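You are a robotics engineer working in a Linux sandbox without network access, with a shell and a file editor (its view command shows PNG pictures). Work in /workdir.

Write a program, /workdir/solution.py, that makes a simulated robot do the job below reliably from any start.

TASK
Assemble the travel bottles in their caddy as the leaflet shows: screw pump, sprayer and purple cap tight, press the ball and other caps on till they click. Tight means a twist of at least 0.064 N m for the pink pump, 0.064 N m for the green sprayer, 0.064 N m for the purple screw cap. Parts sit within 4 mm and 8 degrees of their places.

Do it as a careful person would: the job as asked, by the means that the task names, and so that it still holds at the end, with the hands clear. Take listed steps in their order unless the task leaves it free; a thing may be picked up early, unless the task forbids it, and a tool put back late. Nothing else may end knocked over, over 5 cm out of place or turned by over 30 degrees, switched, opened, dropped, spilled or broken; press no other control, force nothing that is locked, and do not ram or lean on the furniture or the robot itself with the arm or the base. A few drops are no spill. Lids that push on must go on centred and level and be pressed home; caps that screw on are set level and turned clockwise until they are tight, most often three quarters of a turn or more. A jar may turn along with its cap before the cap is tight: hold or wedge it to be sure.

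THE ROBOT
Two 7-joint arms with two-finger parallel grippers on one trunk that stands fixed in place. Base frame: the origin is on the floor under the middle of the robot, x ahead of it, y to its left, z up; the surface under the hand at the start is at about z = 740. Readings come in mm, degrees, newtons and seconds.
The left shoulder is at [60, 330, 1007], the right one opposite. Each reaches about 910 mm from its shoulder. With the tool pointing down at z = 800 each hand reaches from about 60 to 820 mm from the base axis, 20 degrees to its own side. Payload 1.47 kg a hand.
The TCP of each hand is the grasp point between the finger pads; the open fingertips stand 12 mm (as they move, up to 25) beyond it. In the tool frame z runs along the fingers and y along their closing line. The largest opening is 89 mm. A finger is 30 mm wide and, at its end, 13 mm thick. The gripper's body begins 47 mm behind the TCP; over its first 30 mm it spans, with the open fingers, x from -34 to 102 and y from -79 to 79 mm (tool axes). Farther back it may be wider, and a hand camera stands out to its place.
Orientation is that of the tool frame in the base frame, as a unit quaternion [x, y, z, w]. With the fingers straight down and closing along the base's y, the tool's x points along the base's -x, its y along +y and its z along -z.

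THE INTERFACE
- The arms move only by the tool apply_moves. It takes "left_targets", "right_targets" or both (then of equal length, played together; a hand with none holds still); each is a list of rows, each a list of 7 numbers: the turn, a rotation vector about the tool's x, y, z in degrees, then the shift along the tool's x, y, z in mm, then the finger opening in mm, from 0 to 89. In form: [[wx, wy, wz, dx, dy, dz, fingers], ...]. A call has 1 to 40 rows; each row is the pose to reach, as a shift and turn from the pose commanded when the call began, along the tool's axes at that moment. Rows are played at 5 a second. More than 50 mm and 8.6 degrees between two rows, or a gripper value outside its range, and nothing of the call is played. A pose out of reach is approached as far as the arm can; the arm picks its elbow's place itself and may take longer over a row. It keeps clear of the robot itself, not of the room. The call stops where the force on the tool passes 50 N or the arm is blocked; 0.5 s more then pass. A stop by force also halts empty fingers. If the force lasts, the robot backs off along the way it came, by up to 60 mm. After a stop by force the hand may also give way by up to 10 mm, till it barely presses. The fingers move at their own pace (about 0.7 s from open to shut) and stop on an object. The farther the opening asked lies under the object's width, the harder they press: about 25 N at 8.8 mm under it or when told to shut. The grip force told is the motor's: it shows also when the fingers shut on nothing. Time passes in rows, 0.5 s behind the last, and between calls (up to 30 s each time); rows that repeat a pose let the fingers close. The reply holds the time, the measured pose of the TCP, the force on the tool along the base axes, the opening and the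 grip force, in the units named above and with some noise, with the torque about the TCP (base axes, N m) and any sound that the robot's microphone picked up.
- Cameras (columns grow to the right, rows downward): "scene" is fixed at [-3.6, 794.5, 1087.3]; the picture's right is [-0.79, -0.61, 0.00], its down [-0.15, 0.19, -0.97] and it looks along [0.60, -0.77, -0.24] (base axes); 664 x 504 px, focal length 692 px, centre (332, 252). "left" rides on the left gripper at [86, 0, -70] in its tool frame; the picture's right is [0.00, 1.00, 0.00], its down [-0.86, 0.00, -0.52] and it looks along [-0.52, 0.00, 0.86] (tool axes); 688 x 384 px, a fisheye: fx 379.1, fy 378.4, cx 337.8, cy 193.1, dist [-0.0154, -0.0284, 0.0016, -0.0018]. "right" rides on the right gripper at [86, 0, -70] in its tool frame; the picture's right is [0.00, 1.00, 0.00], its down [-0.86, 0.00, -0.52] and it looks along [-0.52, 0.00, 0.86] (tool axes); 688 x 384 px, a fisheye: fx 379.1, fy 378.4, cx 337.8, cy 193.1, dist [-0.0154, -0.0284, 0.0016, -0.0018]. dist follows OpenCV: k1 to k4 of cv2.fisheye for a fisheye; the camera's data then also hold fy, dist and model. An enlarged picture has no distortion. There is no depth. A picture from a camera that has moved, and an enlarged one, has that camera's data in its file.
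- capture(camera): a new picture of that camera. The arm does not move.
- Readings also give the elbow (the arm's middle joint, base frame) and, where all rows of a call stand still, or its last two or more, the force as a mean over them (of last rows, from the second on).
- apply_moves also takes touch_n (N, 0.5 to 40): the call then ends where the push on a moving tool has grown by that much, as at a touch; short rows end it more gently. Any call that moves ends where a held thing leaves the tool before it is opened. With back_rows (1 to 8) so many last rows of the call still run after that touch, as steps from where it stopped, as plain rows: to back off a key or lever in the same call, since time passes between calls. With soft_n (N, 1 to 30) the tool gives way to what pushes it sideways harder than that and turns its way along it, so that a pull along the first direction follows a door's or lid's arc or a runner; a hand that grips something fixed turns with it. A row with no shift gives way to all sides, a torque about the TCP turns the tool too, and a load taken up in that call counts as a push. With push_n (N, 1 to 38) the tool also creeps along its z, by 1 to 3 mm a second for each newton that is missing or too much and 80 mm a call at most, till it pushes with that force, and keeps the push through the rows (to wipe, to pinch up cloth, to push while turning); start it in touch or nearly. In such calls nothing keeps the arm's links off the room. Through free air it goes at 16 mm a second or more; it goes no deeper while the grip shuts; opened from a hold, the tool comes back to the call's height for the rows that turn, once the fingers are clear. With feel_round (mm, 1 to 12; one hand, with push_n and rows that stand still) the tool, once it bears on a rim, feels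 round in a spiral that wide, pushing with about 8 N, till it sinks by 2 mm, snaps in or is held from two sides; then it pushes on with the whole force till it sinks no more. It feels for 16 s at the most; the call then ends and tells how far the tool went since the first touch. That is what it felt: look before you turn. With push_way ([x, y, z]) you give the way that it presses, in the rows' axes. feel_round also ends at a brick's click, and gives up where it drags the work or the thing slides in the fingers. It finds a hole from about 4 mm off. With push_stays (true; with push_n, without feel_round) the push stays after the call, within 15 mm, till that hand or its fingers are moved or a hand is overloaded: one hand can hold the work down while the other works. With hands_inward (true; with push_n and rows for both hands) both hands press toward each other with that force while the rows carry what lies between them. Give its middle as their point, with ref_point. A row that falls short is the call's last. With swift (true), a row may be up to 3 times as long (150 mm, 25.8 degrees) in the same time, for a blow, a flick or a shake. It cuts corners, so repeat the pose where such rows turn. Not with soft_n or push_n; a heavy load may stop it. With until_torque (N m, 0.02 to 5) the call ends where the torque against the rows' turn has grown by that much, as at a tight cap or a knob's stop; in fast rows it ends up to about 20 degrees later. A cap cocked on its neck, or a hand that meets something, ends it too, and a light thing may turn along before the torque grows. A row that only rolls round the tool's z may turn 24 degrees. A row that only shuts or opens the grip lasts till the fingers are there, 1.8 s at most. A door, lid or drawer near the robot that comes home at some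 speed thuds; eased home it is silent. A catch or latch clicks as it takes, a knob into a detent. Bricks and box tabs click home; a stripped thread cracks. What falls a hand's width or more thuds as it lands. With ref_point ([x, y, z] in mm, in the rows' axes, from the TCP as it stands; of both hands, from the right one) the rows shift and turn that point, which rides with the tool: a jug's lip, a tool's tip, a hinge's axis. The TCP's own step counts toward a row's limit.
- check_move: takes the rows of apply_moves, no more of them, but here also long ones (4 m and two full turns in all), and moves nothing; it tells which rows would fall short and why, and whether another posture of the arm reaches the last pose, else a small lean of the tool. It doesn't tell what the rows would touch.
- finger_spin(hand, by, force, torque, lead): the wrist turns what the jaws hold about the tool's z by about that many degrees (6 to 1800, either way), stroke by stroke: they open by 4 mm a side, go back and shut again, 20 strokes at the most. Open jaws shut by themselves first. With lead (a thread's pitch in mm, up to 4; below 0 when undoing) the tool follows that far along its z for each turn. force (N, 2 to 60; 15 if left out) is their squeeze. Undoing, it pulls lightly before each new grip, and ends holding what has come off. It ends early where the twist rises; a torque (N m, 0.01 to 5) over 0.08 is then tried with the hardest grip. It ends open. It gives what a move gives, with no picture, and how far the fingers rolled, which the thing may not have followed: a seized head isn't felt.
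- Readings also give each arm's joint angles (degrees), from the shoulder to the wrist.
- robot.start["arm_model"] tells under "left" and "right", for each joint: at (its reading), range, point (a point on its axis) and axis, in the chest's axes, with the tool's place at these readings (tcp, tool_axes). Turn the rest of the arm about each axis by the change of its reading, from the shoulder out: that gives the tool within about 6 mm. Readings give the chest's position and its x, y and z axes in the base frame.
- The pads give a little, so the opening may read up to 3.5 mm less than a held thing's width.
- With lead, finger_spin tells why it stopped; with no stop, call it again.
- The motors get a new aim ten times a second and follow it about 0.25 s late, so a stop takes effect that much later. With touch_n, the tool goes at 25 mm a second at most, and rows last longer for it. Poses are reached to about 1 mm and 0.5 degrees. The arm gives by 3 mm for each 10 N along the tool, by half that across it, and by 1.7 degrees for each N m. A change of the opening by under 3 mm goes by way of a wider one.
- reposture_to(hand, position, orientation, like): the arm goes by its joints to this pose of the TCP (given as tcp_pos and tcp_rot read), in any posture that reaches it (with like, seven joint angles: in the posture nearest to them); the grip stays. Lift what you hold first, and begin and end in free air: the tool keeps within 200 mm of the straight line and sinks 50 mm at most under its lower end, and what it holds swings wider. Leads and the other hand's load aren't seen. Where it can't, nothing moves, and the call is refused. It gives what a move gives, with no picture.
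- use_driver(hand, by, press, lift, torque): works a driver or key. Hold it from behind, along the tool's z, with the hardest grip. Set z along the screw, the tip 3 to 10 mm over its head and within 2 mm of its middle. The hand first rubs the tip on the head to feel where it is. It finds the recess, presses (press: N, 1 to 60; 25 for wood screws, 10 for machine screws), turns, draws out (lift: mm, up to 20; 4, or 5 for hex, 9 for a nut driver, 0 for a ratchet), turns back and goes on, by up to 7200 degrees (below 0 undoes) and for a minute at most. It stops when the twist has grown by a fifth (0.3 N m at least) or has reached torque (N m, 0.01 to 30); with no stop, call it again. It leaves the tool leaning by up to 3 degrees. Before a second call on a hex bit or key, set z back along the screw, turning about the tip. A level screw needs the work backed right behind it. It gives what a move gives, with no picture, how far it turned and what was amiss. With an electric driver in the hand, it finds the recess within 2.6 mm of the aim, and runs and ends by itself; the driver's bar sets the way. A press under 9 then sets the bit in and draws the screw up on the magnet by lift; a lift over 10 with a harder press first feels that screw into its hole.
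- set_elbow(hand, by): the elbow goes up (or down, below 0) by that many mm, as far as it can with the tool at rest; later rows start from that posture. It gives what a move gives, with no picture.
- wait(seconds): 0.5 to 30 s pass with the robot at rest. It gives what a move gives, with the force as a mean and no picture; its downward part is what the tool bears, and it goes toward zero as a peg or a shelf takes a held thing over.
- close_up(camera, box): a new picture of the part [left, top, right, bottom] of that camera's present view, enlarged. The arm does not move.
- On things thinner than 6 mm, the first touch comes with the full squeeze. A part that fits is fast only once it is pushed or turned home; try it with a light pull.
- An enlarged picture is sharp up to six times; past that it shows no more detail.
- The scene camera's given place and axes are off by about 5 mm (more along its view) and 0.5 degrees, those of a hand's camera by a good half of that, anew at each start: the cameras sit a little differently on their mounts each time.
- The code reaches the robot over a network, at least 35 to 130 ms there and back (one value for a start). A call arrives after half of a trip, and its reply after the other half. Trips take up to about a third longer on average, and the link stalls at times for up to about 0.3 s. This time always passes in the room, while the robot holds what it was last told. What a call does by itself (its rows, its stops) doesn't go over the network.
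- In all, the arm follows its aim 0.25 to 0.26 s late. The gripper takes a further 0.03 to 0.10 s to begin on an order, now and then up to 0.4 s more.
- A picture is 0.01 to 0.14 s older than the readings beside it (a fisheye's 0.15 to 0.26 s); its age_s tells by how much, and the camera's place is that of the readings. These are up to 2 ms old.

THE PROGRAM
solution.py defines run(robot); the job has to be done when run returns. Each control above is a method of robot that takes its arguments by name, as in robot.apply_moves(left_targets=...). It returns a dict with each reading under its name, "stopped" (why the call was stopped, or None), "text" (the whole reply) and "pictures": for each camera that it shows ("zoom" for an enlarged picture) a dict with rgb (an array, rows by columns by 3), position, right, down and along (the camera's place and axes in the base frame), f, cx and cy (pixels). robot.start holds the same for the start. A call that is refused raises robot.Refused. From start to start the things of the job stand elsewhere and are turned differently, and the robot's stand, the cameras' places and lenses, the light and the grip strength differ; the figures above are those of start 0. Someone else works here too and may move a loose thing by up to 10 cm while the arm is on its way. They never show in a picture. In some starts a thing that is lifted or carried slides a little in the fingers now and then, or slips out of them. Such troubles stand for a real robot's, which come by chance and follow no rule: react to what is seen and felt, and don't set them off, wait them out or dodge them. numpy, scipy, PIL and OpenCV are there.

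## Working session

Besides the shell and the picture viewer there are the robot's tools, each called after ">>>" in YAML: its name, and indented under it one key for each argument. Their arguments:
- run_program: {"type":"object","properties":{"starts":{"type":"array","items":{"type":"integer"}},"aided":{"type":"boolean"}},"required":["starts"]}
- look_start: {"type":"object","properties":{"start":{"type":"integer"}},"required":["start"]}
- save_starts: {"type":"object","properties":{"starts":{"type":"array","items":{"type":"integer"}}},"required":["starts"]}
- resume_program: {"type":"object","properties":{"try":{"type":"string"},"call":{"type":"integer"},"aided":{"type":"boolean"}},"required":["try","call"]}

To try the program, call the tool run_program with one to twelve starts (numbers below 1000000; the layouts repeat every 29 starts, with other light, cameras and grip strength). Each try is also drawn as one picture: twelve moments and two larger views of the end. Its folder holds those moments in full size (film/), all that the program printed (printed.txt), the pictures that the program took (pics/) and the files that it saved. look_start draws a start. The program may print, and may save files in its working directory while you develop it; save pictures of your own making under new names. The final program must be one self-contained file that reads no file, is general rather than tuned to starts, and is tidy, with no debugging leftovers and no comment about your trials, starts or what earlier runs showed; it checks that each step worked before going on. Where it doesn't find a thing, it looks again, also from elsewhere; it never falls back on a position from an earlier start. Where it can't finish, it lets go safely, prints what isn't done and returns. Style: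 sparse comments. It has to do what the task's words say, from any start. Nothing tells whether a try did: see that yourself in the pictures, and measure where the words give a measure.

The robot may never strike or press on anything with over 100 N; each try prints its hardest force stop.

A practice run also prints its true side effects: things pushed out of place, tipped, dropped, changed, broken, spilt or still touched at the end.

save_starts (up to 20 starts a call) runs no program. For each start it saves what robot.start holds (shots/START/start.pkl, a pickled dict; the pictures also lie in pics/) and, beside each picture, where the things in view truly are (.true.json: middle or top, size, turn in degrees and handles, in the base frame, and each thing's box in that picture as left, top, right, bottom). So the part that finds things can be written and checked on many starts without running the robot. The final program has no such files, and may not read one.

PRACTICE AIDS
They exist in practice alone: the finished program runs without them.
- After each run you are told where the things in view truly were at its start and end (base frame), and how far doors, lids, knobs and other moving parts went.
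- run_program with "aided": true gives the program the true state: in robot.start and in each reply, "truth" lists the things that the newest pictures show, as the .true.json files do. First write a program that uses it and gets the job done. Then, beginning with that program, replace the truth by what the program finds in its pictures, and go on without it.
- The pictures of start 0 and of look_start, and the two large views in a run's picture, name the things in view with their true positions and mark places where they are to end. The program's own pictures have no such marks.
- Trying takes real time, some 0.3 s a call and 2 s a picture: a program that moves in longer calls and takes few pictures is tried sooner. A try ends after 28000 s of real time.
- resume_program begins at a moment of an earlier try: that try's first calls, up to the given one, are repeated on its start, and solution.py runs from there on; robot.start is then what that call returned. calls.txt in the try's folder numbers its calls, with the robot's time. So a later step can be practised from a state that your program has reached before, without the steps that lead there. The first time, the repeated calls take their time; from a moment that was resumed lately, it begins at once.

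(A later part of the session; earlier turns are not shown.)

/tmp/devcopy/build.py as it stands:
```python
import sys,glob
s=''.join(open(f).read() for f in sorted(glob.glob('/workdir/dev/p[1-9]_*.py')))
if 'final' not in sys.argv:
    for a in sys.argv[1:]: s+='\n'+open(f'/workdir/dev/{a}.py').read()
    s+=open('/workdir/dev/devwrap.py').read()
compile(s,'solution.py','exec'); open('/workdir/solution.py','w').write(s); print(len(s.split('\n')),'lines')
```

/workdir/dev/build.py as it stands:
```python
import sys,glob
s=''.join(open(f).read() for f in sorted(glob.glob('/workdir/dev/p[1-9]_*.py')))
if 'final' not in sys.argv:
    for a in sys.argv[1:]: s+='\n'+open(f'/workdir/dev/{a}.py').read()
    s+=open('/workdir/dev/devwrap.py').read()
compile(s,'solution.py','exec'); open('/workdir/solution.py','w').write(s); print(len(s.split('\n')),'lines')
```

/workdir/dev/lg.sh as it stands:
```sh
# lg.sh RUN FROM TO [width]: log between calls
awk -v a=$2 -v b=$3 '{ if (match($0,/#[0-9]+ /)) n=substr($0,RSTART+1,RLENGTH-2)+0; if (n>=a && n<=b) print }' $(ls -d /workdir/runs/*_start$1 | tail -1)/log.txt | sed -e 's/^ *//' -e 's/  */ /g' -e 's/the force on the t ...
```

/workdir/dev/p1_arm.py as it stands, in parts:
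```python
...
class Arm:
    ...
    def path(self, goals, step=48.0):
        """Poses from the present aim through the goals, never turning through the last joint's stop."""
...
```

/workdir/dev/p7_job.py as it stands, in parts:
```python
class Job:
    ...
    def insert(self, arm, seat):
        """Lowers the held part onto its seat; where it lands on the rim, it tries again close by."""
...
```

```bash
cd /workdir/dev; f(){ sed -e 's/  */ /g' -e 's/the force on the tool changed by as much as was asked; the commanded pose is now the pose measured/touch/' | cut -c1-$1; }; grep -B16 -A14 -m1 "TROUBLE the right arm was" ../runs/039_start318/log.txt | f 260; echo; grep -B44 -A3 -m1 "TROUBLE the fingers missed" ../runs/039_start318/log.txt | sed 's/ j \[[^]]*\]//' | f 170
```

```text
 fit green sprayer [360] like 0.73 moved [-0.6 -1. -0. ] p[ 487.4 -154.9 761.3] tilt 94.1 az -136 ERR[-1. -1.3 -0.3] truetilt 94
 #361 r 1 t422 [ 471.6 -170.1 803.5] F [ 0.5 -0.1 -0.1] Tz -0.01 w 34.9 g 0.1 j [ 56 10 -44 154 136 49 -159] 
 > close_on right green sprayer [ 471.1 -170.8 776.4] yaw44/lean59
 #362 r 1 {'touch_n': 4.0} t424 [ 470.4 -170.3 776.2] F [ 0. -0.1 0. ] Tz -0.01 w 34.9 g 0.1 j [ 54 18 -42 153 140 56 -160] 
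 #363 r 2 t425 [ 470.8 -171.8 776.3] F [0.2 0.3 0. ] Tz 0.04 w 34.9 g 0.1 j [ 54 18 -42 154 139 56 -160] 
 #364 r 2 t426 [ 471.1 -170.9 776.2] F [-0.2 -1. -0.1] Tz 0.01 w 34.9 g 0.1 j [ 54 18 -42 153 139 56 -160] 
 #365 r 1 t427 [ 471.1 -170.9 776.2] F [ 0.6 -0.9 0.5] Tz 0.0 w 25.0 g 20.0 j [ 54 18 -42 153 139 56 -160] 
 #366 r 1 t427 [ 471.1 -170.9 782.6] F [0.2 1. 0.1] Tz 0.01 w 25.0 g 19.7 j [ 54 16 -42 154 139 54 -160] 
 > way_out right [ 0. -0. 25.]
 = way_out (([ 470.9 -171. 795.3],yaw45/lean59),([ 470.9 -171. 807.8],yaw45/lean59)) cpu 0.1
 #367 r 2 {'touch_n': 2.5} t429 [ 470.3 -170.7 808.5] F [ 0.2 -0.8 0.4] Tz -0.01 w 25.0 g 19.8 j [ 55 9 -44 154 136 47 -159] 
 = take right cpu 0.3
 > bring right green sprayer 73.00 
 > route right [488.5 89.2 917. ] yaw133/lean35
 #370 r 11 t432 [424.1 29.6 839.9] F [-0.9 1. 1. ] Tz 0.0 w 25.0 g 19.8 j [ 44 53 30 77 123 -76 -176] 
 #371 r 8 t433 [420.7 41.1 840.7] F [0.7 0. 0.2] Tz 0.03 w 25.0 g 20.1 j [ 35 67 56 69 102 -94 -175] ['right hand out of reach, approached as far as the arm can: row 1 (row 1: joint 6, 7 at its end (1 is at the shoulder); short by 8.0 mm and 3.0 degrees)']
 !! TROUBLE the right arm was stopped on its way (out of reach)
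> withdraw
 #372 l 1 t434 [ 314.5 570.6 1058.9] F [-0.3 -0.1 -0.8] Tz 0.0 w 44.4 g 0.1 j [-87 -31 33 125 16 82 -16] 
 > rise left
 > rise right
 > way_out right [ 0. 0. 70.]
 = way_out (([420.7 41.1 858.2],yaw89/lean33),([420.7 41.1 875.7],yaw89/lean33),([420.7 41.1 893.2],yaw89/lean33),([420.7 41.1 910.7],yaw89/lean33)) cpu 0.2
 #373 r 4 t435 [417.8 40.5 856.1] F [0.7 0.2 0.1] Tz 0.02 w 25.0 g 20.2 j [ 35 66 56 70 103 -95 -176] ['right hand out of reach, approached as far as the arm can: row 2 (row 2: joint 6, 7 at its end (1 is at the shoulder); short by 18.0 mm and 0.0 degrees)']
> shelve right
 > best_shelf green sprayer green sprayer True
 = best_shelf (green sprayer,(right)) cpu 2.6
 > put_down right green sprayer
 > bring right green sprayer 25.00
 #374 ELBOW right [264.1, -136.7, 1098.4] [ 35 66 56 70 103 -95 -176] []
 > rise right

 = fetch None cpu 7.1
> fetch (green cap)
 > plan green cap
 > study green cap None
 > examine right green cap 
 > route left [ 313.4 570.3 1060. ] yaw43/lean0
 #778 l 11 t939 [ 315. 569.4 1062.1] F [ 0.2 -0.6 0.9] Tz -0.03 w 35.1 g 0.0 
 > route right [ 671.9 -184.1 864.2] yaw52/lean30
 #780 r 18 t944 [ 671.6 -181.2 860. ] F [-0.3 0.1 -0.1] Tz 0.01 w 24.4 g 0.1 
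 #783 ELBOW right [291.1, -249.7, 1179.0] [ 18 45 8 72 -35 76 -15] []
 > route right [ 684.8 -281.9 877.2] yaw-83/lean15
 #785 r 18 t950 [ 686.3 -281. 878.2] F [-0.5 0.4 -0.8] Tz -0.03 w 24.4 g 0.0 
 = examine (v782,v787) cpu 0.3
 > check_loose (v782,v787) green cap
 fit green cap [782, 787] like 0.46 moved [0.5 0.8 1.1] p[ 679.1 -264.5 752. ] tilt 86.6 az 84 ERR[-0.5 1.4 -0.2] truetilt 90
 fit green cap [782, 787] like 0.36 moved [0.8 1. 3. ] p[ 680.6 -252.3 740.9] tilt 5.2 az 57 ERR[0.2 1.7 0.9] truetilt 90
 fit green cap [782, 787] like 0.41 moved [ 0.2 0.3 -1.6] p[ 682. -239.9 753.6] tilt 92.8 az -97 ERR[-0.5 0.2 -0. ] truetilt 90
 fit green cap [782, 787] like 0.46 moved [-0.6 -0.6 -0.6] p[ 678.1 -254. 740.7] tilt 15.2 az 39 ERR[-0.3 1.2 0.3] truetilt 90
 fit green cap [782, 787] like 0.45 moved [ 0. 1.2 -0.2] p[ 679.1 -264.5 752.1] tilt 86.9 az 84 ERR[-0.5 1.4 -0.2] truetilt 90
 fit green cap [782, 787] like 0.46 moved [-0.1 -0.3 0.6] p[ 679.1 -264.9 752.3] tilt 90.0 az 84 ERR[-0.6 1.1 -0.7] truetilt 90
 fit green cap [782, 787] like 0.41 moved [0.1 0. 1.1] p[ 680.7 -251.9 740.3] tilt 0.0 az -2 ERR[-0.3 1.1 0.3] truetilt 90
 fit green cap [782, 787] like 0.46 moved [-0.1 -0.3 0.6] p[ 679.1 -264.9 752.3] tilt 90.0 az 84 ERR[-0.6 1.1 -0.7] truetilt 90
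 > plan green cap 8.00
 = plan (6.28,713,(right,right)) cpu 1.1
 > put_on green cap (6.28,713,(right,right))
 > examine right green cap 
 > route right [531.7 49.1 953.5] yaw-3/lean15
 #791 r 12 t956 [530.4 50.3 955.4] F [-0.6 -0.6 -0.5] Tz 0.01 w 24.4 g 0.1 
 > route right [486.7 99.1 953.5] yaw19/lean15
 #795 r 6 t959 [486.7 100.4 954.4] F [ 0.4 -0.1 0.4] Tz -0.02 w 24.4 g 0.1 
 = examine (v793,v797) cpu 0.3
 > check_caddy (v793,v797) green
 fit caddy [793, 797] like 0.53 moved [-1.4 -0.4 0. ] p[508.1 72.2 747.2] tilt 0.0 az -51 ERR[-0.9 -0.8 -0.8] truetilt 0
 fit green bottle [793, 797] like 0.58 moved [-0.3 -0.2 0. ] p[507.5 73.5 751.2] tilt 0.0 az -0 ERR[-1.5 -0.5 -0.8] truetilt 0
 > take green cap (6.28,713,(right,right))
 > route right [ 679.8 -257.9 827.6] yaw84/lean35
 #799 r 14 t964 [ 678.9 -259.2 827.5] F [-0.8 0.6 0.1] Tz 0.0 w 34.7 g 0.1 
 > check_loose (v801) green cap
 fit green cap [801] like 0.44 moved [ 0.6 -2.1 -0. ] p[ 682.4 -241.1 752.3] tilt 90.0 az -96 ERR[ 0. -1. -0.7] truetilt 90
 #802 r 1 t966 [ 680.2 -260.1 798.5] F [-0.1 0.1 -0.2] Tz 0.0 w 34.7 g 0.0 
 > close_on right green cap [ 680.4 -260. 772.6] yaw84/lean35
 #803 r 1 {'touch_n': 4.0} t968 [ 680.8 -258.1 774.3] F [ 0.4 0.1 -0.5] Tz -0.01 w 34.7 g 0.0 
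 #804 r 2 t969 [ 680.4 -260.5 773.1] F [-0.2 0.3 0.8] Tz -0.04 w 34.7 g 0.0 
 #805 r 1 t970 [ 680.4 -260.5 773. ] F [-0.1 1.6 -1.1] Tz 0.0 w 0.0 g 16.1 
 !! TROUBLE the fingers missed the green cap
> withdraw
 #806 l 1 t972 [ 314.7 570.3 1061.5] F [-0.3 0.4 -0.7] Tz 0.02 w 45.3 g 0.0 
 > rise left
```

```bash
cd /workdir/dev; grep -A70 -m1 "TROUBLE the fingers missed" ../runs/039_start318/log.txt | grep -E "found green cap|fit green cap" | sed -e 's/  */ /g' | head -3; python3 show.py 2 450 s318 801 787
```

```text
 found green cap p[ 754.9 -260.3 751.6] tilt 90.0 az 127 ERR[-0.8 -0.8 -1.4] truetilt 90
 fit green cap [840, 844] like 0.53 moved [0.2 0.6 1.1] p[ 755. -259.7 754.1] tilt 96.3 az 126 ERR[-0.6 -0.3 -0.3] truetilt 90
 fit green cap [840, 844] like 0.44 moved [-0.2 0.1 2.2] p[ 749.2 -253.2 740.6] tilt 17.8 az 114 ERR[-0.4 -0.5 0. ] truetilt 90
```

View /workdir/dev/v.png

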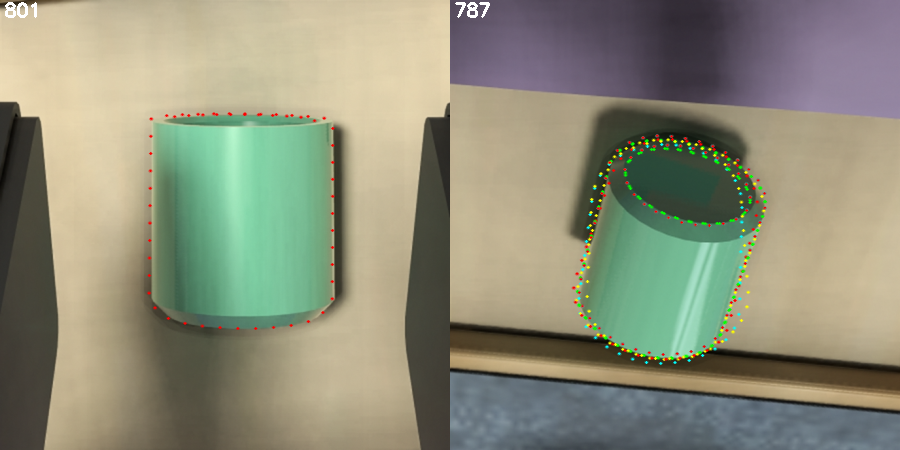

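```bash
cd /workdir/dev; mkdir -p bak/v40; cp p[1-7]_*.py bak/v40/; python3 build.py final; cd ..; awk 'length>120' solution.py | wc -l; grep -n "#" solution.py | cut -c1-160; grep -n -i -E "truth|open\(|pickle|print\(|trial|start [0-9]|debug" solution.py; python3 - <<'E'
import ast,collections,re
s=open('/workdir/solution.py').read(); t=ast.parse(s)
names=[n.name for n in ast.walk(t) if isinstance(n,(ast.FunctionDef,ast.ClassDef))]+[x.id for n in t.body if isinstance(n,ast.Assign) for tt in n.targets for x in ast.walk(tt) if isinstance(x,ast.Name)]
print([n for n in set(names) if len(re.findall(r'\b'+n+r'\b',s))<2])
E
md5sum solution.py
```

```text
1978 lines
0
20:# log(red / green) and log(blue / green), with white at zero
27:# hand poses of a survey: x and y from the board's middle, z, the camera's bearing, the lean
32:CREEP = np.array([12.0, 0.0, 0.0])  # allowance for the caddy's sliding under the screwing hand
1016:        if part.kind == 'cap':  # about as tall as wide: one that stands may pass for one that lies
1065:        if colour == 'white':  # much else is white: only a small blob counts, and not what was there at first
1200:            costs -= 6.0 * (part.kind == 'ball')  # its places are all tight
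1299:    # Getting about
1343:        # A load that has slid down would strike the caddy, so the grip is checked before each step near the goal.
1403:    # Looking
1487:    # Planning
1527:    # Taking and putting
1761:    # The caddy
1812:    # Fastening
1909:    # The whole job
1956:                print(f'Setback: {trouble}.')
1975:            print(f'Stopped: {trouble}.')
1977:    print(f'Not done: {", ".join(missing)}.' if missing else 'All parts are in place and fast.')
['run']
8140d9ac7a26523ee28052c13ba14a63  solution.py
```

>>> run_program:
  starts: [319,320,321,322,323,324,325,326,327,328,329,330]

```text
start 319: the program ran to its end; ended at 943 s after 742 calls; force stops 0; side effects: none; picture: runs/040_start319/film.png
truly, at the start (base frame, mm): white bottle caddy middle [445.0, 234.0, 762.0], turned -1.0 degrees; pink travel bottle middle [592.0, 358.0, 786.0], turned -120.0 degrees; green travel bottle middle [703.0, 155.0, 759.0], turned 91.0 degrees; purple travel bottle middle [410.0, 19.0, 786.0], turned -157.0 degrees; pink pump middle [406.0, 148.0, 762.0], turned 6.0 degrees; pink bottle cap middle [410.0, 83.0, 762.0], turned 64.0 degrees; green sprayer middle [533.0, -2.0, 760.0], turned -67.0 degrees; green bottle cap middle [556.0, 135.0, 761.0], turned -71.0 degrees; white roller ball middle [604.0, 52.0, 769.0], turned -94.0 degrees; purple screw cap middle [617.0, 187.0, 763.0], turned -42.0 degrees; wooden pump rack middle [599.0, -23.0, 780.0], turned -94.0 degrees; blue felt board middle [524.0, 142.0, 744.0], turned -94.0 degrees; travel bottle leaflet middle [833.0, 150.0, 873.0], turned -92.0 degrees; folded lilac t-shirt middle [569.0, -384.0, 769.0], turned -89.0 degrees; folded lilac t-shirt middle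 [586.0, -379.0, 749.0], turned -91.0 degrees
truly, at the end (base frame, mm): white bottle caddy middle [476.0, 228.0, 762.0], turned -1.0 degrees; pink travel bottle middle [416.0, 229.0, 790.0], turned -144.0 degrees; green travel bottle middle [477.0, 228.0, 790.0], turned 139.0 degrees; purple travel bottle middle [535.0, 227.0, 790.0], turned -132.0 degrees; pink pump middle [416.0, 229.0, 810.0], turned -150.0 degrees; pink bottle cap middle [416.0, 229.0, 847.0], turned 114.0 degrees; green sprayer middle [477.0, 228.0, 809.0], turned 69.0 degrees; green bottle cap middle [477.0, 228.0, 846.0], turned -78.0 degrees; white roller ball middle [535.0, 227.0, 832.0], turned -57.0 degrees; purple screw cap middle [535.0, 227.0, 832.0], turned -29.0 degrees; white washing basket middle [625.0, 590.0, 785.0], turned -180.0 degrees; lilac t-shirt middle [647.0, 598.0, 788.0]; folded lilac t-shirt middle [569.0, -384.0, 769.0], turned -89.0 degrees
All parts are in place and fast.

start 320: the program ran to its end; ended at 907 s after 711 calls; force stops 0; side effects: none; picture: runs/040_start320/film.png
truly, at the start (base frame, mm): white bottle caddy middle [455.0, 60.0, 762.0], turned -90.0 degrees; pink travel bottle middle [447.0, 377.0, 778.0], turned -173.0 degrees; green travel bottle middle [370.0, 189.0, 786.0], turned -76.0 degrees; purple travel bottle middle [318.0, -24.0, 778.0], turned -149.0 degrees; pink pump middle [486.0, -220.0, 761.0], turned -170.0 degrees; pink bottle cap middle [359.0, 130.0, 762.0], turned -20.0 degrees; green sprayer middle [558.0, 117.0, 761.0], turned -2.0 degrees; green bottle cap middle [581.0, 172.0, 761.0], turned 60.0 degrees; white roller ball middle [570.0, -25.0, 769.0], turned -90.0 degrees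; purple screw cap middle [618.0, 26.0, 763.0], turned 155.0 degrees; wooden pump rack middle [570.0, -100.0, 780.0], turned -90.0 degrees; blue felt board middle [485.0, 60.0, 744.0], turned -90.0 degrees; folded lilac t-shirt middle [519.0, -434.0, 769.0], turned -89.0 degrees; folded lilac t-shirt middle [536.0, -429.0, 749.0], turned -91.0 degrees
truly, at the end (base frame, mm): white bottle caddy middle [464.0, 60.0, 762.0], turned -91.0 degrees; pink travel bottle middle [466.0, 120.0, 790.0], turned 105.0 degrees; green travel bottle middle [464.0, 60.0, 790.0], turned -92.0 degrees; purple travel bottle middle [463.0, 0.0, 790.0], turned -149.0 degrees; pink pump middle [466.0, 120.0, 810.0], turned -89.0 degrees; pink bottle cap middle [466.0, 120.0, 847.0], turned -29.0 degrees; green sprayer middle [464.0, 60.0, 809.0], turned -140.0 degrees; green bottle cap middle [464.0, 60.0, 846.0], turned 58.0 degrees; white roller ball middle [463.0, 0.0, 832.0], turned -84.0 degrees; purple screw cap middle [463.0, 0.0, 832.0], turned -175.0 degrees; lilac t-shirt middle [597.0, 548.0, 788.0]; white washing basket middle [575.0, 540.0, 785.0], turned -180.0 degrees; folded lilac t-shirt middle [519.0, -434.0, 769.0], turned -89.0 degrees; folded lilac t-shirt middle [536.0, -429.0, 749.0], turned -91.0 degrees
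All parts are in place and fast.

start 321: the program ran to its end; ended at 1056 s after 822 calls; force stops 0; side effects: none; picture: runs/040_start321/film.png
truly, at the start (base frame, mm): white bottle caddy middle [472.0, 387.0, 762.0], turned 17.0 degrees; pink travel bottle middle [266.0, 236.0, 786.0], turned 15.0 degrees; green travel bottle middle [456.0, 184.0, 786.0], turned 100.0 degrees; purple travel bottle middle [324.0, 53.0, 786.0], turned -103.0 degrees; pink pump middle [298.0, -74.0, 761.0], turned 102.0 degrees; pink bottle cap middle [448.0, 101.0, 762.0], turned 14.0 degrees; green sprayer middle [287.0, -46.0, 766.0], turned -140.0 degrees; green bottle cap middle [214.0, 24.0, 753.0], turned -110.0 degrees; white roller ball middle [475.0, 42.0, 769.0], turned -91.0 degrees; purple screw cap middle [384.0, 132.0, 763.0], turned 88.0 degrees; wooden pump rack middle [473.0, -34.0, 780.0], turned -91.0 degrees; lilac t-shirt middle [498.0, 598.0, 788.0]; white washing basket middle [475.0, 590.0, 785.0], turned 180.0 degrees; blue felt board middle [391.0, 128.0, 744.0], turned -91.0 degrees; travel bottle leaflet middle [716.0, 129.0, 873.0], turned -91.0 degrees; folded lilac t-shirt middle [419.0, -384.0, 769.0], turned -89.0 degrees
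truly, at the end (base frame, mm): white bottle caddy middle [476.0, 378.0, 762.0], turned 13.0 degrees; pink travel bottle middle [417.0, 365.0, 790.0], turned 35.0 degrees; green travel bottle middle [476.0, 378.0, 790.0], turned 122.0 degrees; purple travel bottle middle [534.0, 391.0, 790.0], turned -56.0 degrees; pink pump middle [417.0, 365.0, 810.0], turned -167.0 degrees; pink bottle cap middle [417.0, 365.0, 847.0], turned 58.0 degrees; green sprayer middle [476.0, 378.0, 809.0], turned 180.0 degrees; green bottle cap middle [476.0, 378.0, 846.0], turned -55.0 degrees; purple screw cap middle [534.0, 391.0, 832.0], turned 106.0 degrees; lilac t-shirt middle [498.0, 598.0, 788.0]; white washing basket middle [475.0, 590.0, 785.0], turned 180.0 degrees; folded lilac t-shirt middle [419.0, -384.0, 769.0], turned -89.0 degrees; folded lilac t-shirt middle [436.0, -379.0, 749.0], turned -91.0 degrees
Setback: something is in the way to the pink pump.
Setback: the left arm was stopped on its way (stopped in row 14 (left hand): the held thing left the tool; the commanded pose is now the measured one).
All parts are in place and fast.

start 322: the program ran to its end; ended at 948 s after 771 calls; force stops 0; side effects: none; picture: runs/040_start322/film.png
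truly, at the start (base frame, mm): white bottle caddy middle [356.0, -64.0, 762.0], turned -101.0 degrees; pink travel bottle middle [667.0, 166.0, 757.0], turned 88.0 degrees; green travel bottle middle [518.0, 315.0, 778.0], turned -157.0 degrees; purple travel bottle middle [662.0, -16.0, 778.0], turned 171.0 degrees; pink pump middle [627.0, -15.0, 765.0], turned 71.0 degrees; pink bottle cap middle [325.0, 97.0, 754.0], turned 67.0 degrees; green sprayer middle [645.0, 101.0, 758.0], turned -11.0 degrees; green bottle cap middle [488.0, -269.0, 761.0], turned 166.0 degrees; white roller ball middle [570.0, -75.0, 769.0], turned -90.0 degrees; purple screw cap middle [331.0, -228.0, 755.0], turned -168.0 degrees; wooden pump rack middle [570.0, -150.0, 780.0], turned -90.0 degrees; blue felt board middle [485.0, 10.0, 744.0], turned -90.0 degrees; lilac t-shirt middle [597.0, 498.0, 788.0]; white washing basket middle [575.0, 490.0, 785.0], turned -180.0 degrees
truly, at the end (base frame, mm): white bottle caddy middle [375.0, -62.0, 762.0], turned -102.0 degrees; pink travel bottle middle [387.0, -3.0, 790.0], turned 56.0 degrees; green travel bottle middle [375.0, -62.0, 790.0], turned 89.0 degrees; purple travel bottle middle [363.0, -121.0, 790.0], turned -167.0 degrees; pink pump middle [387.0, -3.0, 810.0], turned 9.0 degrees; pink bottle cap middle [387.0, -3.0, 847.0], turned -15.0 degrees; green sprayer middle [375.0, -62.0, 809.0], turned -12.0 degrees; green bottle cap middle [375.0, -62.0, 846.0], turned -141.0 degrees; white roller ball middle [363.0, -121.0, 832.0], turned -92.0 degrees; purple screw cap middle [363.0, -121.0, 832.0], turned 171.0 degrees; lilac t-shirt middle [597.0, 498.0, 788.0]; folded lilac t-shirt middle [519.0, -484.0, 769.0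], turned -89.0 degrees; white washing basket middle [575.0, 490.0, 785.0], turned -180.0 degrees; folded lilac t-shirt middle [536.0, -479.0, 749.0], turned -91.0 degrees
All parts are in place and fast.

start 323: the program ran to its end; ended at 811 s after 680 calls; force stops 0; side effects: none; picture: runs/040_start323/film.png
truly, at the start (base frame, mm): white bottle caddy middle [508.0, 2.0, 762.0], turned -85.0 degrees; pink travel bottle middle [562.0, 248.0, 786.0], turned 48.0 degrees; green travel bottle middle [647.0, 289.0, 786.0], turned -43.0 degrees; purple travel bottle middle [695.0, 196.0, 778.0], turned 27.0 degrees; pink pump middle [388.0, 119.0, 761.0], turned -175.0 degrees; pink bottle cap middle [637.0, 135.0, 762.0], turned 126.0 degrees; green sprayer middle [425.0, 38.0, 761.0], turned -129.0 degrees; green bottle cap middle [381.0, -94.0, 761.0], turned -118.0 degrees; white roller ball middle [597.0, -16.0, 769.0], turned -92.0 degrees; purple screw cap middle [418.0, -32.0, 763.0], turned 164.0 degrees; wooden pump rack middle [595.0, -92.0, 780.0], turned -92.0 degrees; blue felt board middle [515.0, 72.0, 744.0], turned -92.0 degrees; white washing basket middle [625.0, 540.0, 785.0], turned -180.0 degrees; lilac t-shirt middle [647.0, 548.0, 788.0]; folded lilac t-shirt middle [569.0, -434.0, 769.0], turned -89.0 degrees; folded lilac t-shirt middle [586.0, -429.0, 749.0], turned -91.0 degrees
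truly, at the end (base frame, mm): white bottle caddy middle [520.0, 3.0, 762.0], turned -85.0 degrees; pink travel bottle middle [516.0, 63.0, 790.0], turned 23.0 degrees; green travel bottle middle [520.0, 3.0, 790.0], turned -79.0 degrees; purple travel bottle middle [524.0, -56.0, 790.0], turned 22.0 degrees; pink pump middle [516.0, 63.0, 810.0], turned -53.0 degrees; pink bottle cap middle [516.0, 63.0, 847.0], turned 84.0 degrees; green sprayer middle [520.0, 3.0, 809.0], turned -163.0 degrees; green bottle cap middle [520.0, 3.0, 846.0], turned -103.0 degrees; white roller ball middle [524.0, -56.0, 832.0], turned -128.0 degrees; purple screw cap middle [524.0, -56.0, 832.0], turned -166.0 degrees; folded lilac t-shirt middle [569.0, -434.0, 769.0], turned -89.0 degrees; white washing basket middle [625.0, 540.0, 785.0], turned -180.0 degrees; lilac t-shirt middle [647.0, 548.0, 788.0]
All parts are in place and fast.

start 324: the program ran to its end; ended at 940 s after 753 calls; force stops 0; side effects: none; picture: runs/040_start324/film.png
truly, at the start (base frame, mm): white bottle caddy middle [466.0, -82.0, 762.0], turned -92.0 degrees; pink travel bottle middle [599.0, 13.0, 786.0], turned -96.0 degrees; green travel bottle middle [412.0, 165.0, 786.0], turned 141.0 degrees; purple travel bottle middle [376.0, -158.0, 786.0], turned 163.0 degrees; pink pump middle [537.0, -257.0, 761.0], turned -176.0 degrees; pink bottle cap middle [310.0, -52.0, 754.0], turned 91.0 degrees; green sprayer middle [402.0, -69.0, 761.0], turned 131.0 degrees; green bottle cap middle [617.0, -61.0, 761.0], turned 11.0 degrees; white roller ball middle [578.0, -172.0, 769.0], turned -92.0 degrees; purple screw cap middle [405.0, -381.0, 752.0], turned 177.0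 degrees; blue felt board middle [496.0, -84.0, 744.0], turned -92.0 degrees; wooden pump rack middle [576.0, -247.0, 780.0], turned -92.0 degrees; lilac t-shirt middle [597.0, 398.0, 788.0]; white washing basket middle [575.0, 390.0, 785.0], turned -180.0 degrees
truly, at the end (base frame, mm): white bottle caddy middle [474.0, -75.0, 762.0], turned -93.0 degrees; pink travel bottle middle [477.0, -15.0, 790.0], turned -110.0 degrees; green travel bottle middle [475.0, -75.0, 790.0], turned 118.0 degrees; purple travel bottle middle [470.0, -135.0, 790.0], turned 166.0 degrees; pink pump middle [477.0, -15.0, 810.0], turned 2.0 degrees; pink bottle cap middle [477.0, -15.0, 847.0], turned 110.0 degrees; green sprayer middle [475.0, -75.0, 809.0], turned -79.0 degrees; green bottle cap middle [475.0, -75.0, 846.0], turned 48.0 degrees; white roller ball middle [470.0, -135.0, 832.0], turned -118.0 degrees; purple screw cap middle [470.0, -135.0, 832.0], turned 105.0 degrees; lilac t-shirt middle [597.0, 398.0, 788.0]; white washing basket middle [575.0, 390.0, 785.0], turned -180.0 degrees; folded lilac t-shirt middle [519.0, -584.0, 769.0], turned -89.0 degrees; folded lilac t-shirt middle [536.0, -579.0, 749.0], turned -91.0 degrees
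All parts are in place and fast.

start 325: the program ran to its end; ended at 1065 s after 823 calls; force stops 0; side effects: none; picture: runs/040_start325/film.png
truly, at the start (base frame, mm): white bottle caddy middle [482.0, 1.0, 762.0], turned -115.0 degrees; pink travel bottle middle [780.0, 13.0, 757.0], turned -91.0 degrees; green travel bottle middle [566.0, 222.0, 786.0], turned 167.0 degrees; purple travel bottle middle [632.0, 338.0, 780.0], turned 157.0 degrees; pink pump middle [646.0, -236.0, 769.0], turned 6.0 degrees; pink bottle cap middle [506.0, -244.0, 762.0], turned 96.0 degrees; green sprayer middle [493.0, -122.0, 766.0], turned -172.0 degrees; green bottle cap middle [699.0, 64.0, 761.0], turned 59.0 degrees; white roller ball middle [681.0, -58.0, 769.0], turned -90.0 degrees; purple screw cap middle [604.0, -46.0, 763.0], turned -86.0 degrees; blue felt board middle [597.0, 27.0, 744.0], turned -90.0 degrees; wooden pump rack middle [681.0, -134.0, 780.0], turned -90.0 degrees
truly, at the end (base frame, mm): white bottle caddy middle [506.0, 23.0, 762.0], turned -118.0 degrees; pink travel bottle middle [535.0, 76.0, 790.0], turned -72.0 degrees; green travel bottle middle [506.0, 24.0, 790.0], turned 139.0 degrees; purple travel bottle middle [476.0, -30.0, 790.0], turned 140.0 degrees; pink pump middle [535.0, 76.0, 810.0], turned -155.0 degrees; pink bottle cap middle [535.0, 76.0, 847.0], turned 155.0 degrees; green sprayer middle [506.0, 24.0, 809.0], turned -176.0 degrees; green bottle cap middle [506.0, 24.0, 846.0], turned 61.0 degrees; white roller ball middle [476.0, -30.0, 832.0], turned -111.0 degrees; purple screw cap middle [476.0, -30.0, 832.0], turned -96.0 degrees; folded lilac t-shirt middle [619.0, -484.0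, 769.0], turned -89.0 degrees
All parts are in place and fast.

start 326: the program ran to its end; ended at 1043 s after 850 calls; force stops 0; side effects: none; picture: runs/040_start326/film.png
truly, at the start (base frame, mm): white bottle caddy middle [492.0, -46.0, 762.0], turned -112.0 degrees; pink travel bottle middle [401.0, 208.0, 786.0], turned 91.0 degrees; green travel bottle middle [672.0, 154.0, 786.0], turned -65.0 degrees; purple travel bottle middle [561.0, 220.0, 786.0], turned 92.0 degrees; pink pump middle [708.0, 77.0, 757.0], turned -178.0 degrees; pink bottle cap middle [361.0, -88.0, 753.0], turned -98.0 degrees; green sprayer middle [756.0, -229.0, 758.0], turned 7.0 degrees; green bottle cap middle [479.0, -224.0, 761.0], turned -38.0 degrees; white roller ball middle [620.0, -125.0, 769.0], turned -90.0 degrees; purple screw cap middle [709.0, -259.0, 755.0], turned 84.0 degrees; lilac t-shirt middle [647.0, 448.0, 788.0]; white washing basket middle [625.0, 440.0, 785.0], turned -180.0 degrees; travel bottle leaflet middle [849.0, 70.0, 873.0], turned -89.0 degrees; blue felt board middle [535.0, -40.0, 744.0], turned -90.0 degrees; wooden pump rack middle [620.0, -200.0, 780.0], turned -90.0 degrees
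truly, at the end (base frame, mm): white bottle caddy middle [500.0, -43.0, 762.0], turned -113.0 degrees; pink travel bottle middle [523.0, 12.0, 790.0], turned 64.0 degrees; green travel bottle middle [500.0, -43.0, 790.0], turned -125.0 degrees; purple travel bottle middle [476.0, -98.0, 790.0], turned 22.0 degrees; pink pump middle [523.0, 12.0, 810.0], turned 91.0 degrees; pink bottle cap middle [523.0, 12.0, 847.0], turned -5.0 degrees; green sprayer middle [500.0, -43.0, 809.0], turned -106.0 degrees; green bottle cap middle [500.0, -43.0, 846.0], turned 10.0 degrees; white roller ball middle [476.0, -98.0, 832.0], turned -131.0 degrees; purple screw cap middle [476.0, -98.0, 832.0], turned 72.0 degrees; lilac t-shirt middle [647.0, 448.0, 788.0]; white washing basket middle [625.0, 440.0, 785.0], turned -180.0 degrees; folded lilac t-shirt middle [569.0, -534.0, 769.0], turned -89.0 degrees; folded lilac t-shirt middle [586.0, -529.0, 749.0], turned -91.0 degrees
Setback: the right arm was stopped on its way (out of reach).
Setback: the pink pump cannot be put in place as it is held.
All parts are in place and fast.

start 327: the program ran to its end; ended at 943 s after 743 calls; force stops 0; side effects: none; picture: runs/040_start327/film.png
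truly, at the start (base frame, mm): white bottle caddy middle [548.0, 29.0, 762.0], turned -154.0 degrees; pink travel bottle middle [529.0, 197.0, 786.0], turned -110.0 degrees; green travel bottle middle [464.0, 223.0, 786.0], turned -138.0 degrees; purple travel bottle middle [666.0, 219.0, 786.0], turned 16.0 degrees; pink pump middle [504.0, -143.0, 761.0], turned 52.0 degrees; pink bottle cap middle [379.0, -46.0, 754.0], turned 3.0 degrees; green sprayer middle [435.0, -199.0, 766.0], turned 87.0 degrees; green bottle cap middle [660.0, 137.0, 761.0], turned 163.0 degrees; white roller ball middle [645.0, -86.0, 769.0], turned -93.0 degrees; purple screw cap middle [370.0, -312.0, 755.0], turned -31.0 degrees; wooden pump rack middle [641.0, -162.0, 780.0], turned -93.0 degrees; blue felt board middle [564.0, 2.0, 744.0], turned -93.0 degrees; folded lilac t-shirt middle [569.0, -534.0, 769.0], turned -89.0 degrees; folded lilac t-shirt middle [586.0, -529.0, 749.0], turned -91.0 degrees; travel bottle leaflet middle [873.0, -92.0, 873.0], turned -99.0 degrees; lilac t-shirt middle [647.0, 448.0, 788.0]
truly, at the end (base frame, mm): white bottle caddy middle [562.0, 25.0, 762.0], turned -154.0 degrees; pink travel bottle middle [616.0, 51.0, 790.0], turned -121.0 degrees; green travel bottle middle [562.0, 25.0, 790.0], turned -143.0 degrees; purple travel bottle middle [507.0, 0.0, 790.0], turned 1.0 degrees; pink pump middle [616.0, 51.0, 810.0], turned 36.0 degrees; pink bottle cap middle [616.0, 51.0, 847.0], turned 12.0 degrees; green sprayer middle [562.0, 25.0, 809.0], turned -165.0 degrees; green bottle cap middle [562.0, 25.0, 846.0], turned 165.0 degrees; white roller ball middle [507.0, 0.0, 832.0], turned -110.0 degrees; purple screw cap middle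 [507.0, 0.0, 832.0], turned -31.0 degrees; folded lilac t-shirt middle [569.0, -534.0, 769.0], turned -89.0 degrees; lilac t-shirt middle [647.0, 448.0, 788.0]; white washing basket middle [625.0, 440.0, 785.0], turned -180.0 degrees; folded lilac t-shirt middle [586.0, -529.0, 749.0], turned -91.0 degrees
All parts are in place and fast.

start 328: the program ran to its end; ended at 903 s after 734 calls; force stops 0; side effects: none; picture: runs/040_start328/film.png
truly, at the start (base frame, mm): white bottle caddy middle [392.0, -62.0, 762.0], turned -17.0 degrees; pink travel bottle middle [530.0, 250.0, 786.0], turned 75.0 degrees; green travel bottle middle [538.0, 164.0, 786.0], turned -105.0 degrees; purple travel bottle middle [317.0, 58.0, 778.0], turned -119.0 degrees; pink pump middle [682.0, 91.0, 771.0], turned 168.0 degrees; pink bottle cap middle [607.0, 34.0, 762.0], turned -83.0 degrees; green sprayer middle [442.0, -197.0, 761.0], turned -110.0 degrees; green bottle cap middle [525.0, 100.0, 761.0], turned -59.0 degrees; white roller ball middle [570.0, -75.0, 769.0], turned -90.0 degrees; purple screw cap middle [496.0, -157.0, 763.0], turned -124.0 degrees; blue felt board middle [485.0, 10.0, 744.0], turned -90.0 degrees; wooden pump rack middle [570.0, -150.0, 780.0], turned -90.0 degrees; travel bottle leaflet middle [786.0, 84.0, 873.0], turned -85.0 degrees; folded lilac t-shirt middle [519.0, -484.0, 769.0], turned -89.0 degrees; folded lilac t-shirt middle [536.0, -479.0, 749.0], turned -91.0 degrees
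truly, at the end (base frame, mm): white bottle caddy middle [424.0, -57.0, 762.0], turned -16.0 degrees; pink travel bottle middle [366.0, -41.0, 790.0], turned 34.0 degrees; green travel bottle middle [424.0, -57.0, 790.0], turned -139.0 degrees; purple travel bottle middle [481.0, -74.0, 790.0], turned -120.0 degrees; pink pump middle [366.0, -41.0, 810.0], turned 64.0 degrees; pink bottle cap middle [366.0, -41.0, 847.0], turned -121.0 degrees; green sprayer middle [424.0, -57.0, 809.0], turned 156.0 degrees; green bottle cap middle [424.0, -57.0, 846.0], turned -51.0 degrees; white roller ball middle [481.0, -74.0, 832.0], turned -84.0 degrees; purple screw cap middle [481.0, -74.0, 832.0], turned -148.0 degrees; lilac t-shirt middle [597.0, 498.0, 788.0]; folded lilac t-shirt middle [519.0, -484.0, 769.0], turned -89.0 degrees; white washing basket middle [575.0, 490.0, 785.0], turned -180.0 degrees; folded lilac t-shirt middle [536.0, -479.0, 749.0], turned -91.0 degrees
All parts are in place and fast.

start 329: the program ran to its end; ended at 1019 s after 827 calls; force stops 0; side effects: none; picture: runs/040_start329/film.png
truly, at the start (base frame, mm): white bottle caddy middle [433.0, 300.0, 762.0], turned -64.0 degrees; pink travel bottle middle [247.0, 213.0, 786.0], turned -128.0 degrees; green travel bottle middle [247.0, 6.0, 786.0], turned -143.0 degrees; purple travel bottle middle [555.0, 18.0, 778.0], turned -76.0 degrees; pink pump middle [530.0, 225.0, 757.0], turned -43.0 degrees; pink bottle cap middle [382.0, -155.0, 762.0], turned -70.0 degrees; green sprayer middle [530.0, -104.0, 761.0], turned 82.0 degrees; green bottle cap middle [218.0, -130.0, 753.0], turned -94.0 degrees; white roller ball middle [470.0, -25.0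, 769.0], turned -90.0 degrees; purple screw cap middle [260.0, -205.0, 763.0], turned -171.0 degrees; wooden pump rack middle [470.0, -101.0, 780.0], turned -90.0 degrees; lilac t-shirt middle [498.0, 548.0, 788.0]; white washing basket middle [475.0, 540.0, 785.0], turned 180.0 degrees; blue felt board middle [385.0, 60.0, 744.0], turned -90.0 degrees; travel bottle leaflet middle [697.0, 89.0, 873.0], turned -87.0 degrees
truly, at the end (base frame, mm): white bottle caddy middle [441.0, 270.0, 762.0], turned -63.0 degrees; pink travel bottle middle [413.0, 323.0, 790.0], turned -98.0 degrees; green travel bottle middle [441.0, 270.0, 790.0], turned -103.0 degrees; purple travel bottle middle [468.0, 217.0, 790.0], turned -46.0 degrees; pink pump middle [413.0, 323.0, 810.0], turned 73.0 degrees; pink bottle cap middle [413.0, 323.0, 847.0], turned -44.0 degrees; green sprayer middle [441.0, 270.0, 809.0], turned 106.0 degrees; green bottle cap middle [441.0, 270.0, 846.0], turned 145.0 degrees; white roller ball middle [468.0, 217.0, 832.0], turned -51.0 degrees; purple screw cap middle [468.0, 217.0, 832.0], turned -104.0 degrees; lilac t-shirt middle [498.0, 548.0, 788.0]; white washing basket middle [475.0, 540.0, 785.0], turned 180.0 degrees; folded lilac t-shirt middle [419.0, -434.0, 769.0], turned -89.0 degrees; folded lilac t-shirt middle [436.0, -429.0, 749.0], turned -91.0 degrees
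All parts are in place and fast.

start 330: the program ran to its end; ended at 923 s after 769 calls; force stops 0; side effects: none; picture: runs/040_start330/film.png
truly, at the start (base frame, mm): white bottle caddy middle [557.0, 166.0, 762.0], turned -172.0 degrees; pink travel bottle middle [393.0, 285.0, 786.0], turned 166.0 degrees; green travel bottle middle [714.0, 136.0, 778.0], turned -84.0 degrees; purple travel bottle middle [411.0, 148.0, 786.0], turned -132.0 degrees; pink pump middle [535.0, -37.0, 760.0], turned 136.0 degrees; pink bottle cap middle [412.0, 216.0, 762.0], turned -34.0 degrees; green sprayer middle [395.0, -42.0, 761.0], turned -79.0 degrees; green bottle cap middle [491.0, -97.0, 761.0], turned 118.0 degrees; white roller ball middle [596.0, 65.0, 769.0], turned -91.0 degrees; purple screw cap middle [387.0, 93.0, 763.0], turned -131.0 degrees; wooden pump rack middle [595.0, -11.0, 780.0], turned -91.0 degrees; blue felt board middle [513.0, 151.0, 744.0], turned -91.0 degrees; folded lilac t-shirt middle [569.0, -384.0, 769.0], turned -89.0 degrees; folded lilac t-shirt middle [586.0, -379.0, 749.0], turned -91.0 degrees; lilac t-shirt middle [647.0, 598.0, 788.0]; white washing basket middle [625.0, 590.0, 785.0], turned -180.0 degrees
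truly, at the end (base frame, mm): white bottle caddy middle [573.0, 163.0, 762.0], turned -172.0 degrees; pink travel bottle middle [633.0, 171.0, 790.0], turned 153.0 degrees; green travel bottle middle [573.0, 163.0, 790.0], turned -73.0 degrees; purple travel bottle middle [513.0, 155.0, 790.0], turned -129.0 degrees; pink pump middle [633.0, 171.0, 810.0], turned -110.0 degrees; pink bottle cap middle [633.0, 171.0, 847.0], turned -62.0 degrees; green sprayer middle [573.0, 163.0, 809.0], turned -36.0 degrees; green bottle cap middle [573.0, 163.0, 846.0], turned 146.0 degrees; white roller ball middle [513.0, 155.0, 832.0], turned -60.0 degrees; purple screw cap middle [513.0, 155.0, 832.0], turned -105.0 degrees; white washing basket middle [625.0, 590.0, 785.0], turned -180.0 degrees; lilac t-shirt middle [647.0, 598.0, 788.0]; folded lilac t-shirt middle [569.0, -384.0, 769.0], turned -89.0 degrees
Setback: the pink pump is not where it was.
All parts are in place and fast.
```

```bash
cd /workdir/runs/040_start321; ls; ls pics | wc -l; sed -n '1,3p' calls.txt | cut -c1-300; grep -n -i "until_torque" calls.txt | head -12 | cut -c1-330; grep -c -i -E "click|snap" calls.txt; grep -n -i "left the tool" calls.txt | cut -c1-250
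```

```text
calls.txt
film
film.png
pics
printed.txt
solution.py
282
1 2.4 s apply_moves
2 4.8 s apply_moves
3 5.8 s set_elbow
0
```

View /workdir/runs/040_start321/film.png

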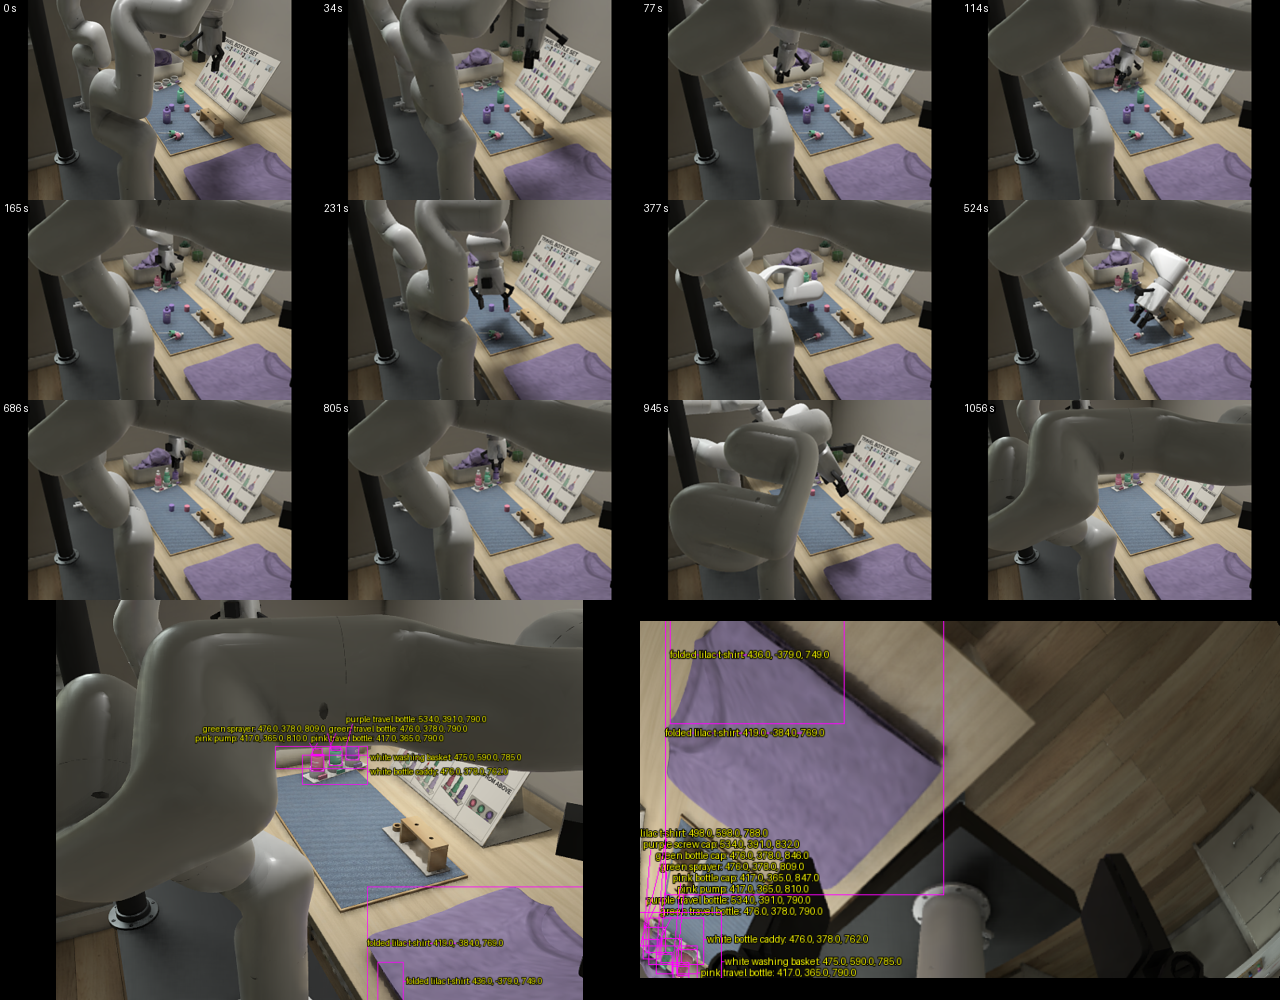

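```bash
cd /workdir/runs/040_start321; python3 - <<'E'
import glob,cv2,sys
sys.path.insert(0,'/workdir/dev'); from cat import cat
fs=sorted(glob.glob('pics/*zoom*.png'),key=lambda f:int(f.split('/')[-1].split('_')[0]))
print(len(fs)); ims=[]
for f in fs[-44:]:
    im=cv2.imread(f); s=160/max(im.shape[:2]); im=cv2.resize(im,None,fx=s,fy=s,interpolation=cv2.INTER_AREA); cv2.putText(im,f.split('/')[-1].split('_')[0],(2,12),0,.45,(255,255,255),1); ims.append(im)
cat('/workdir/dev/v.png',ims,9,1)
E
```

```text
106
```

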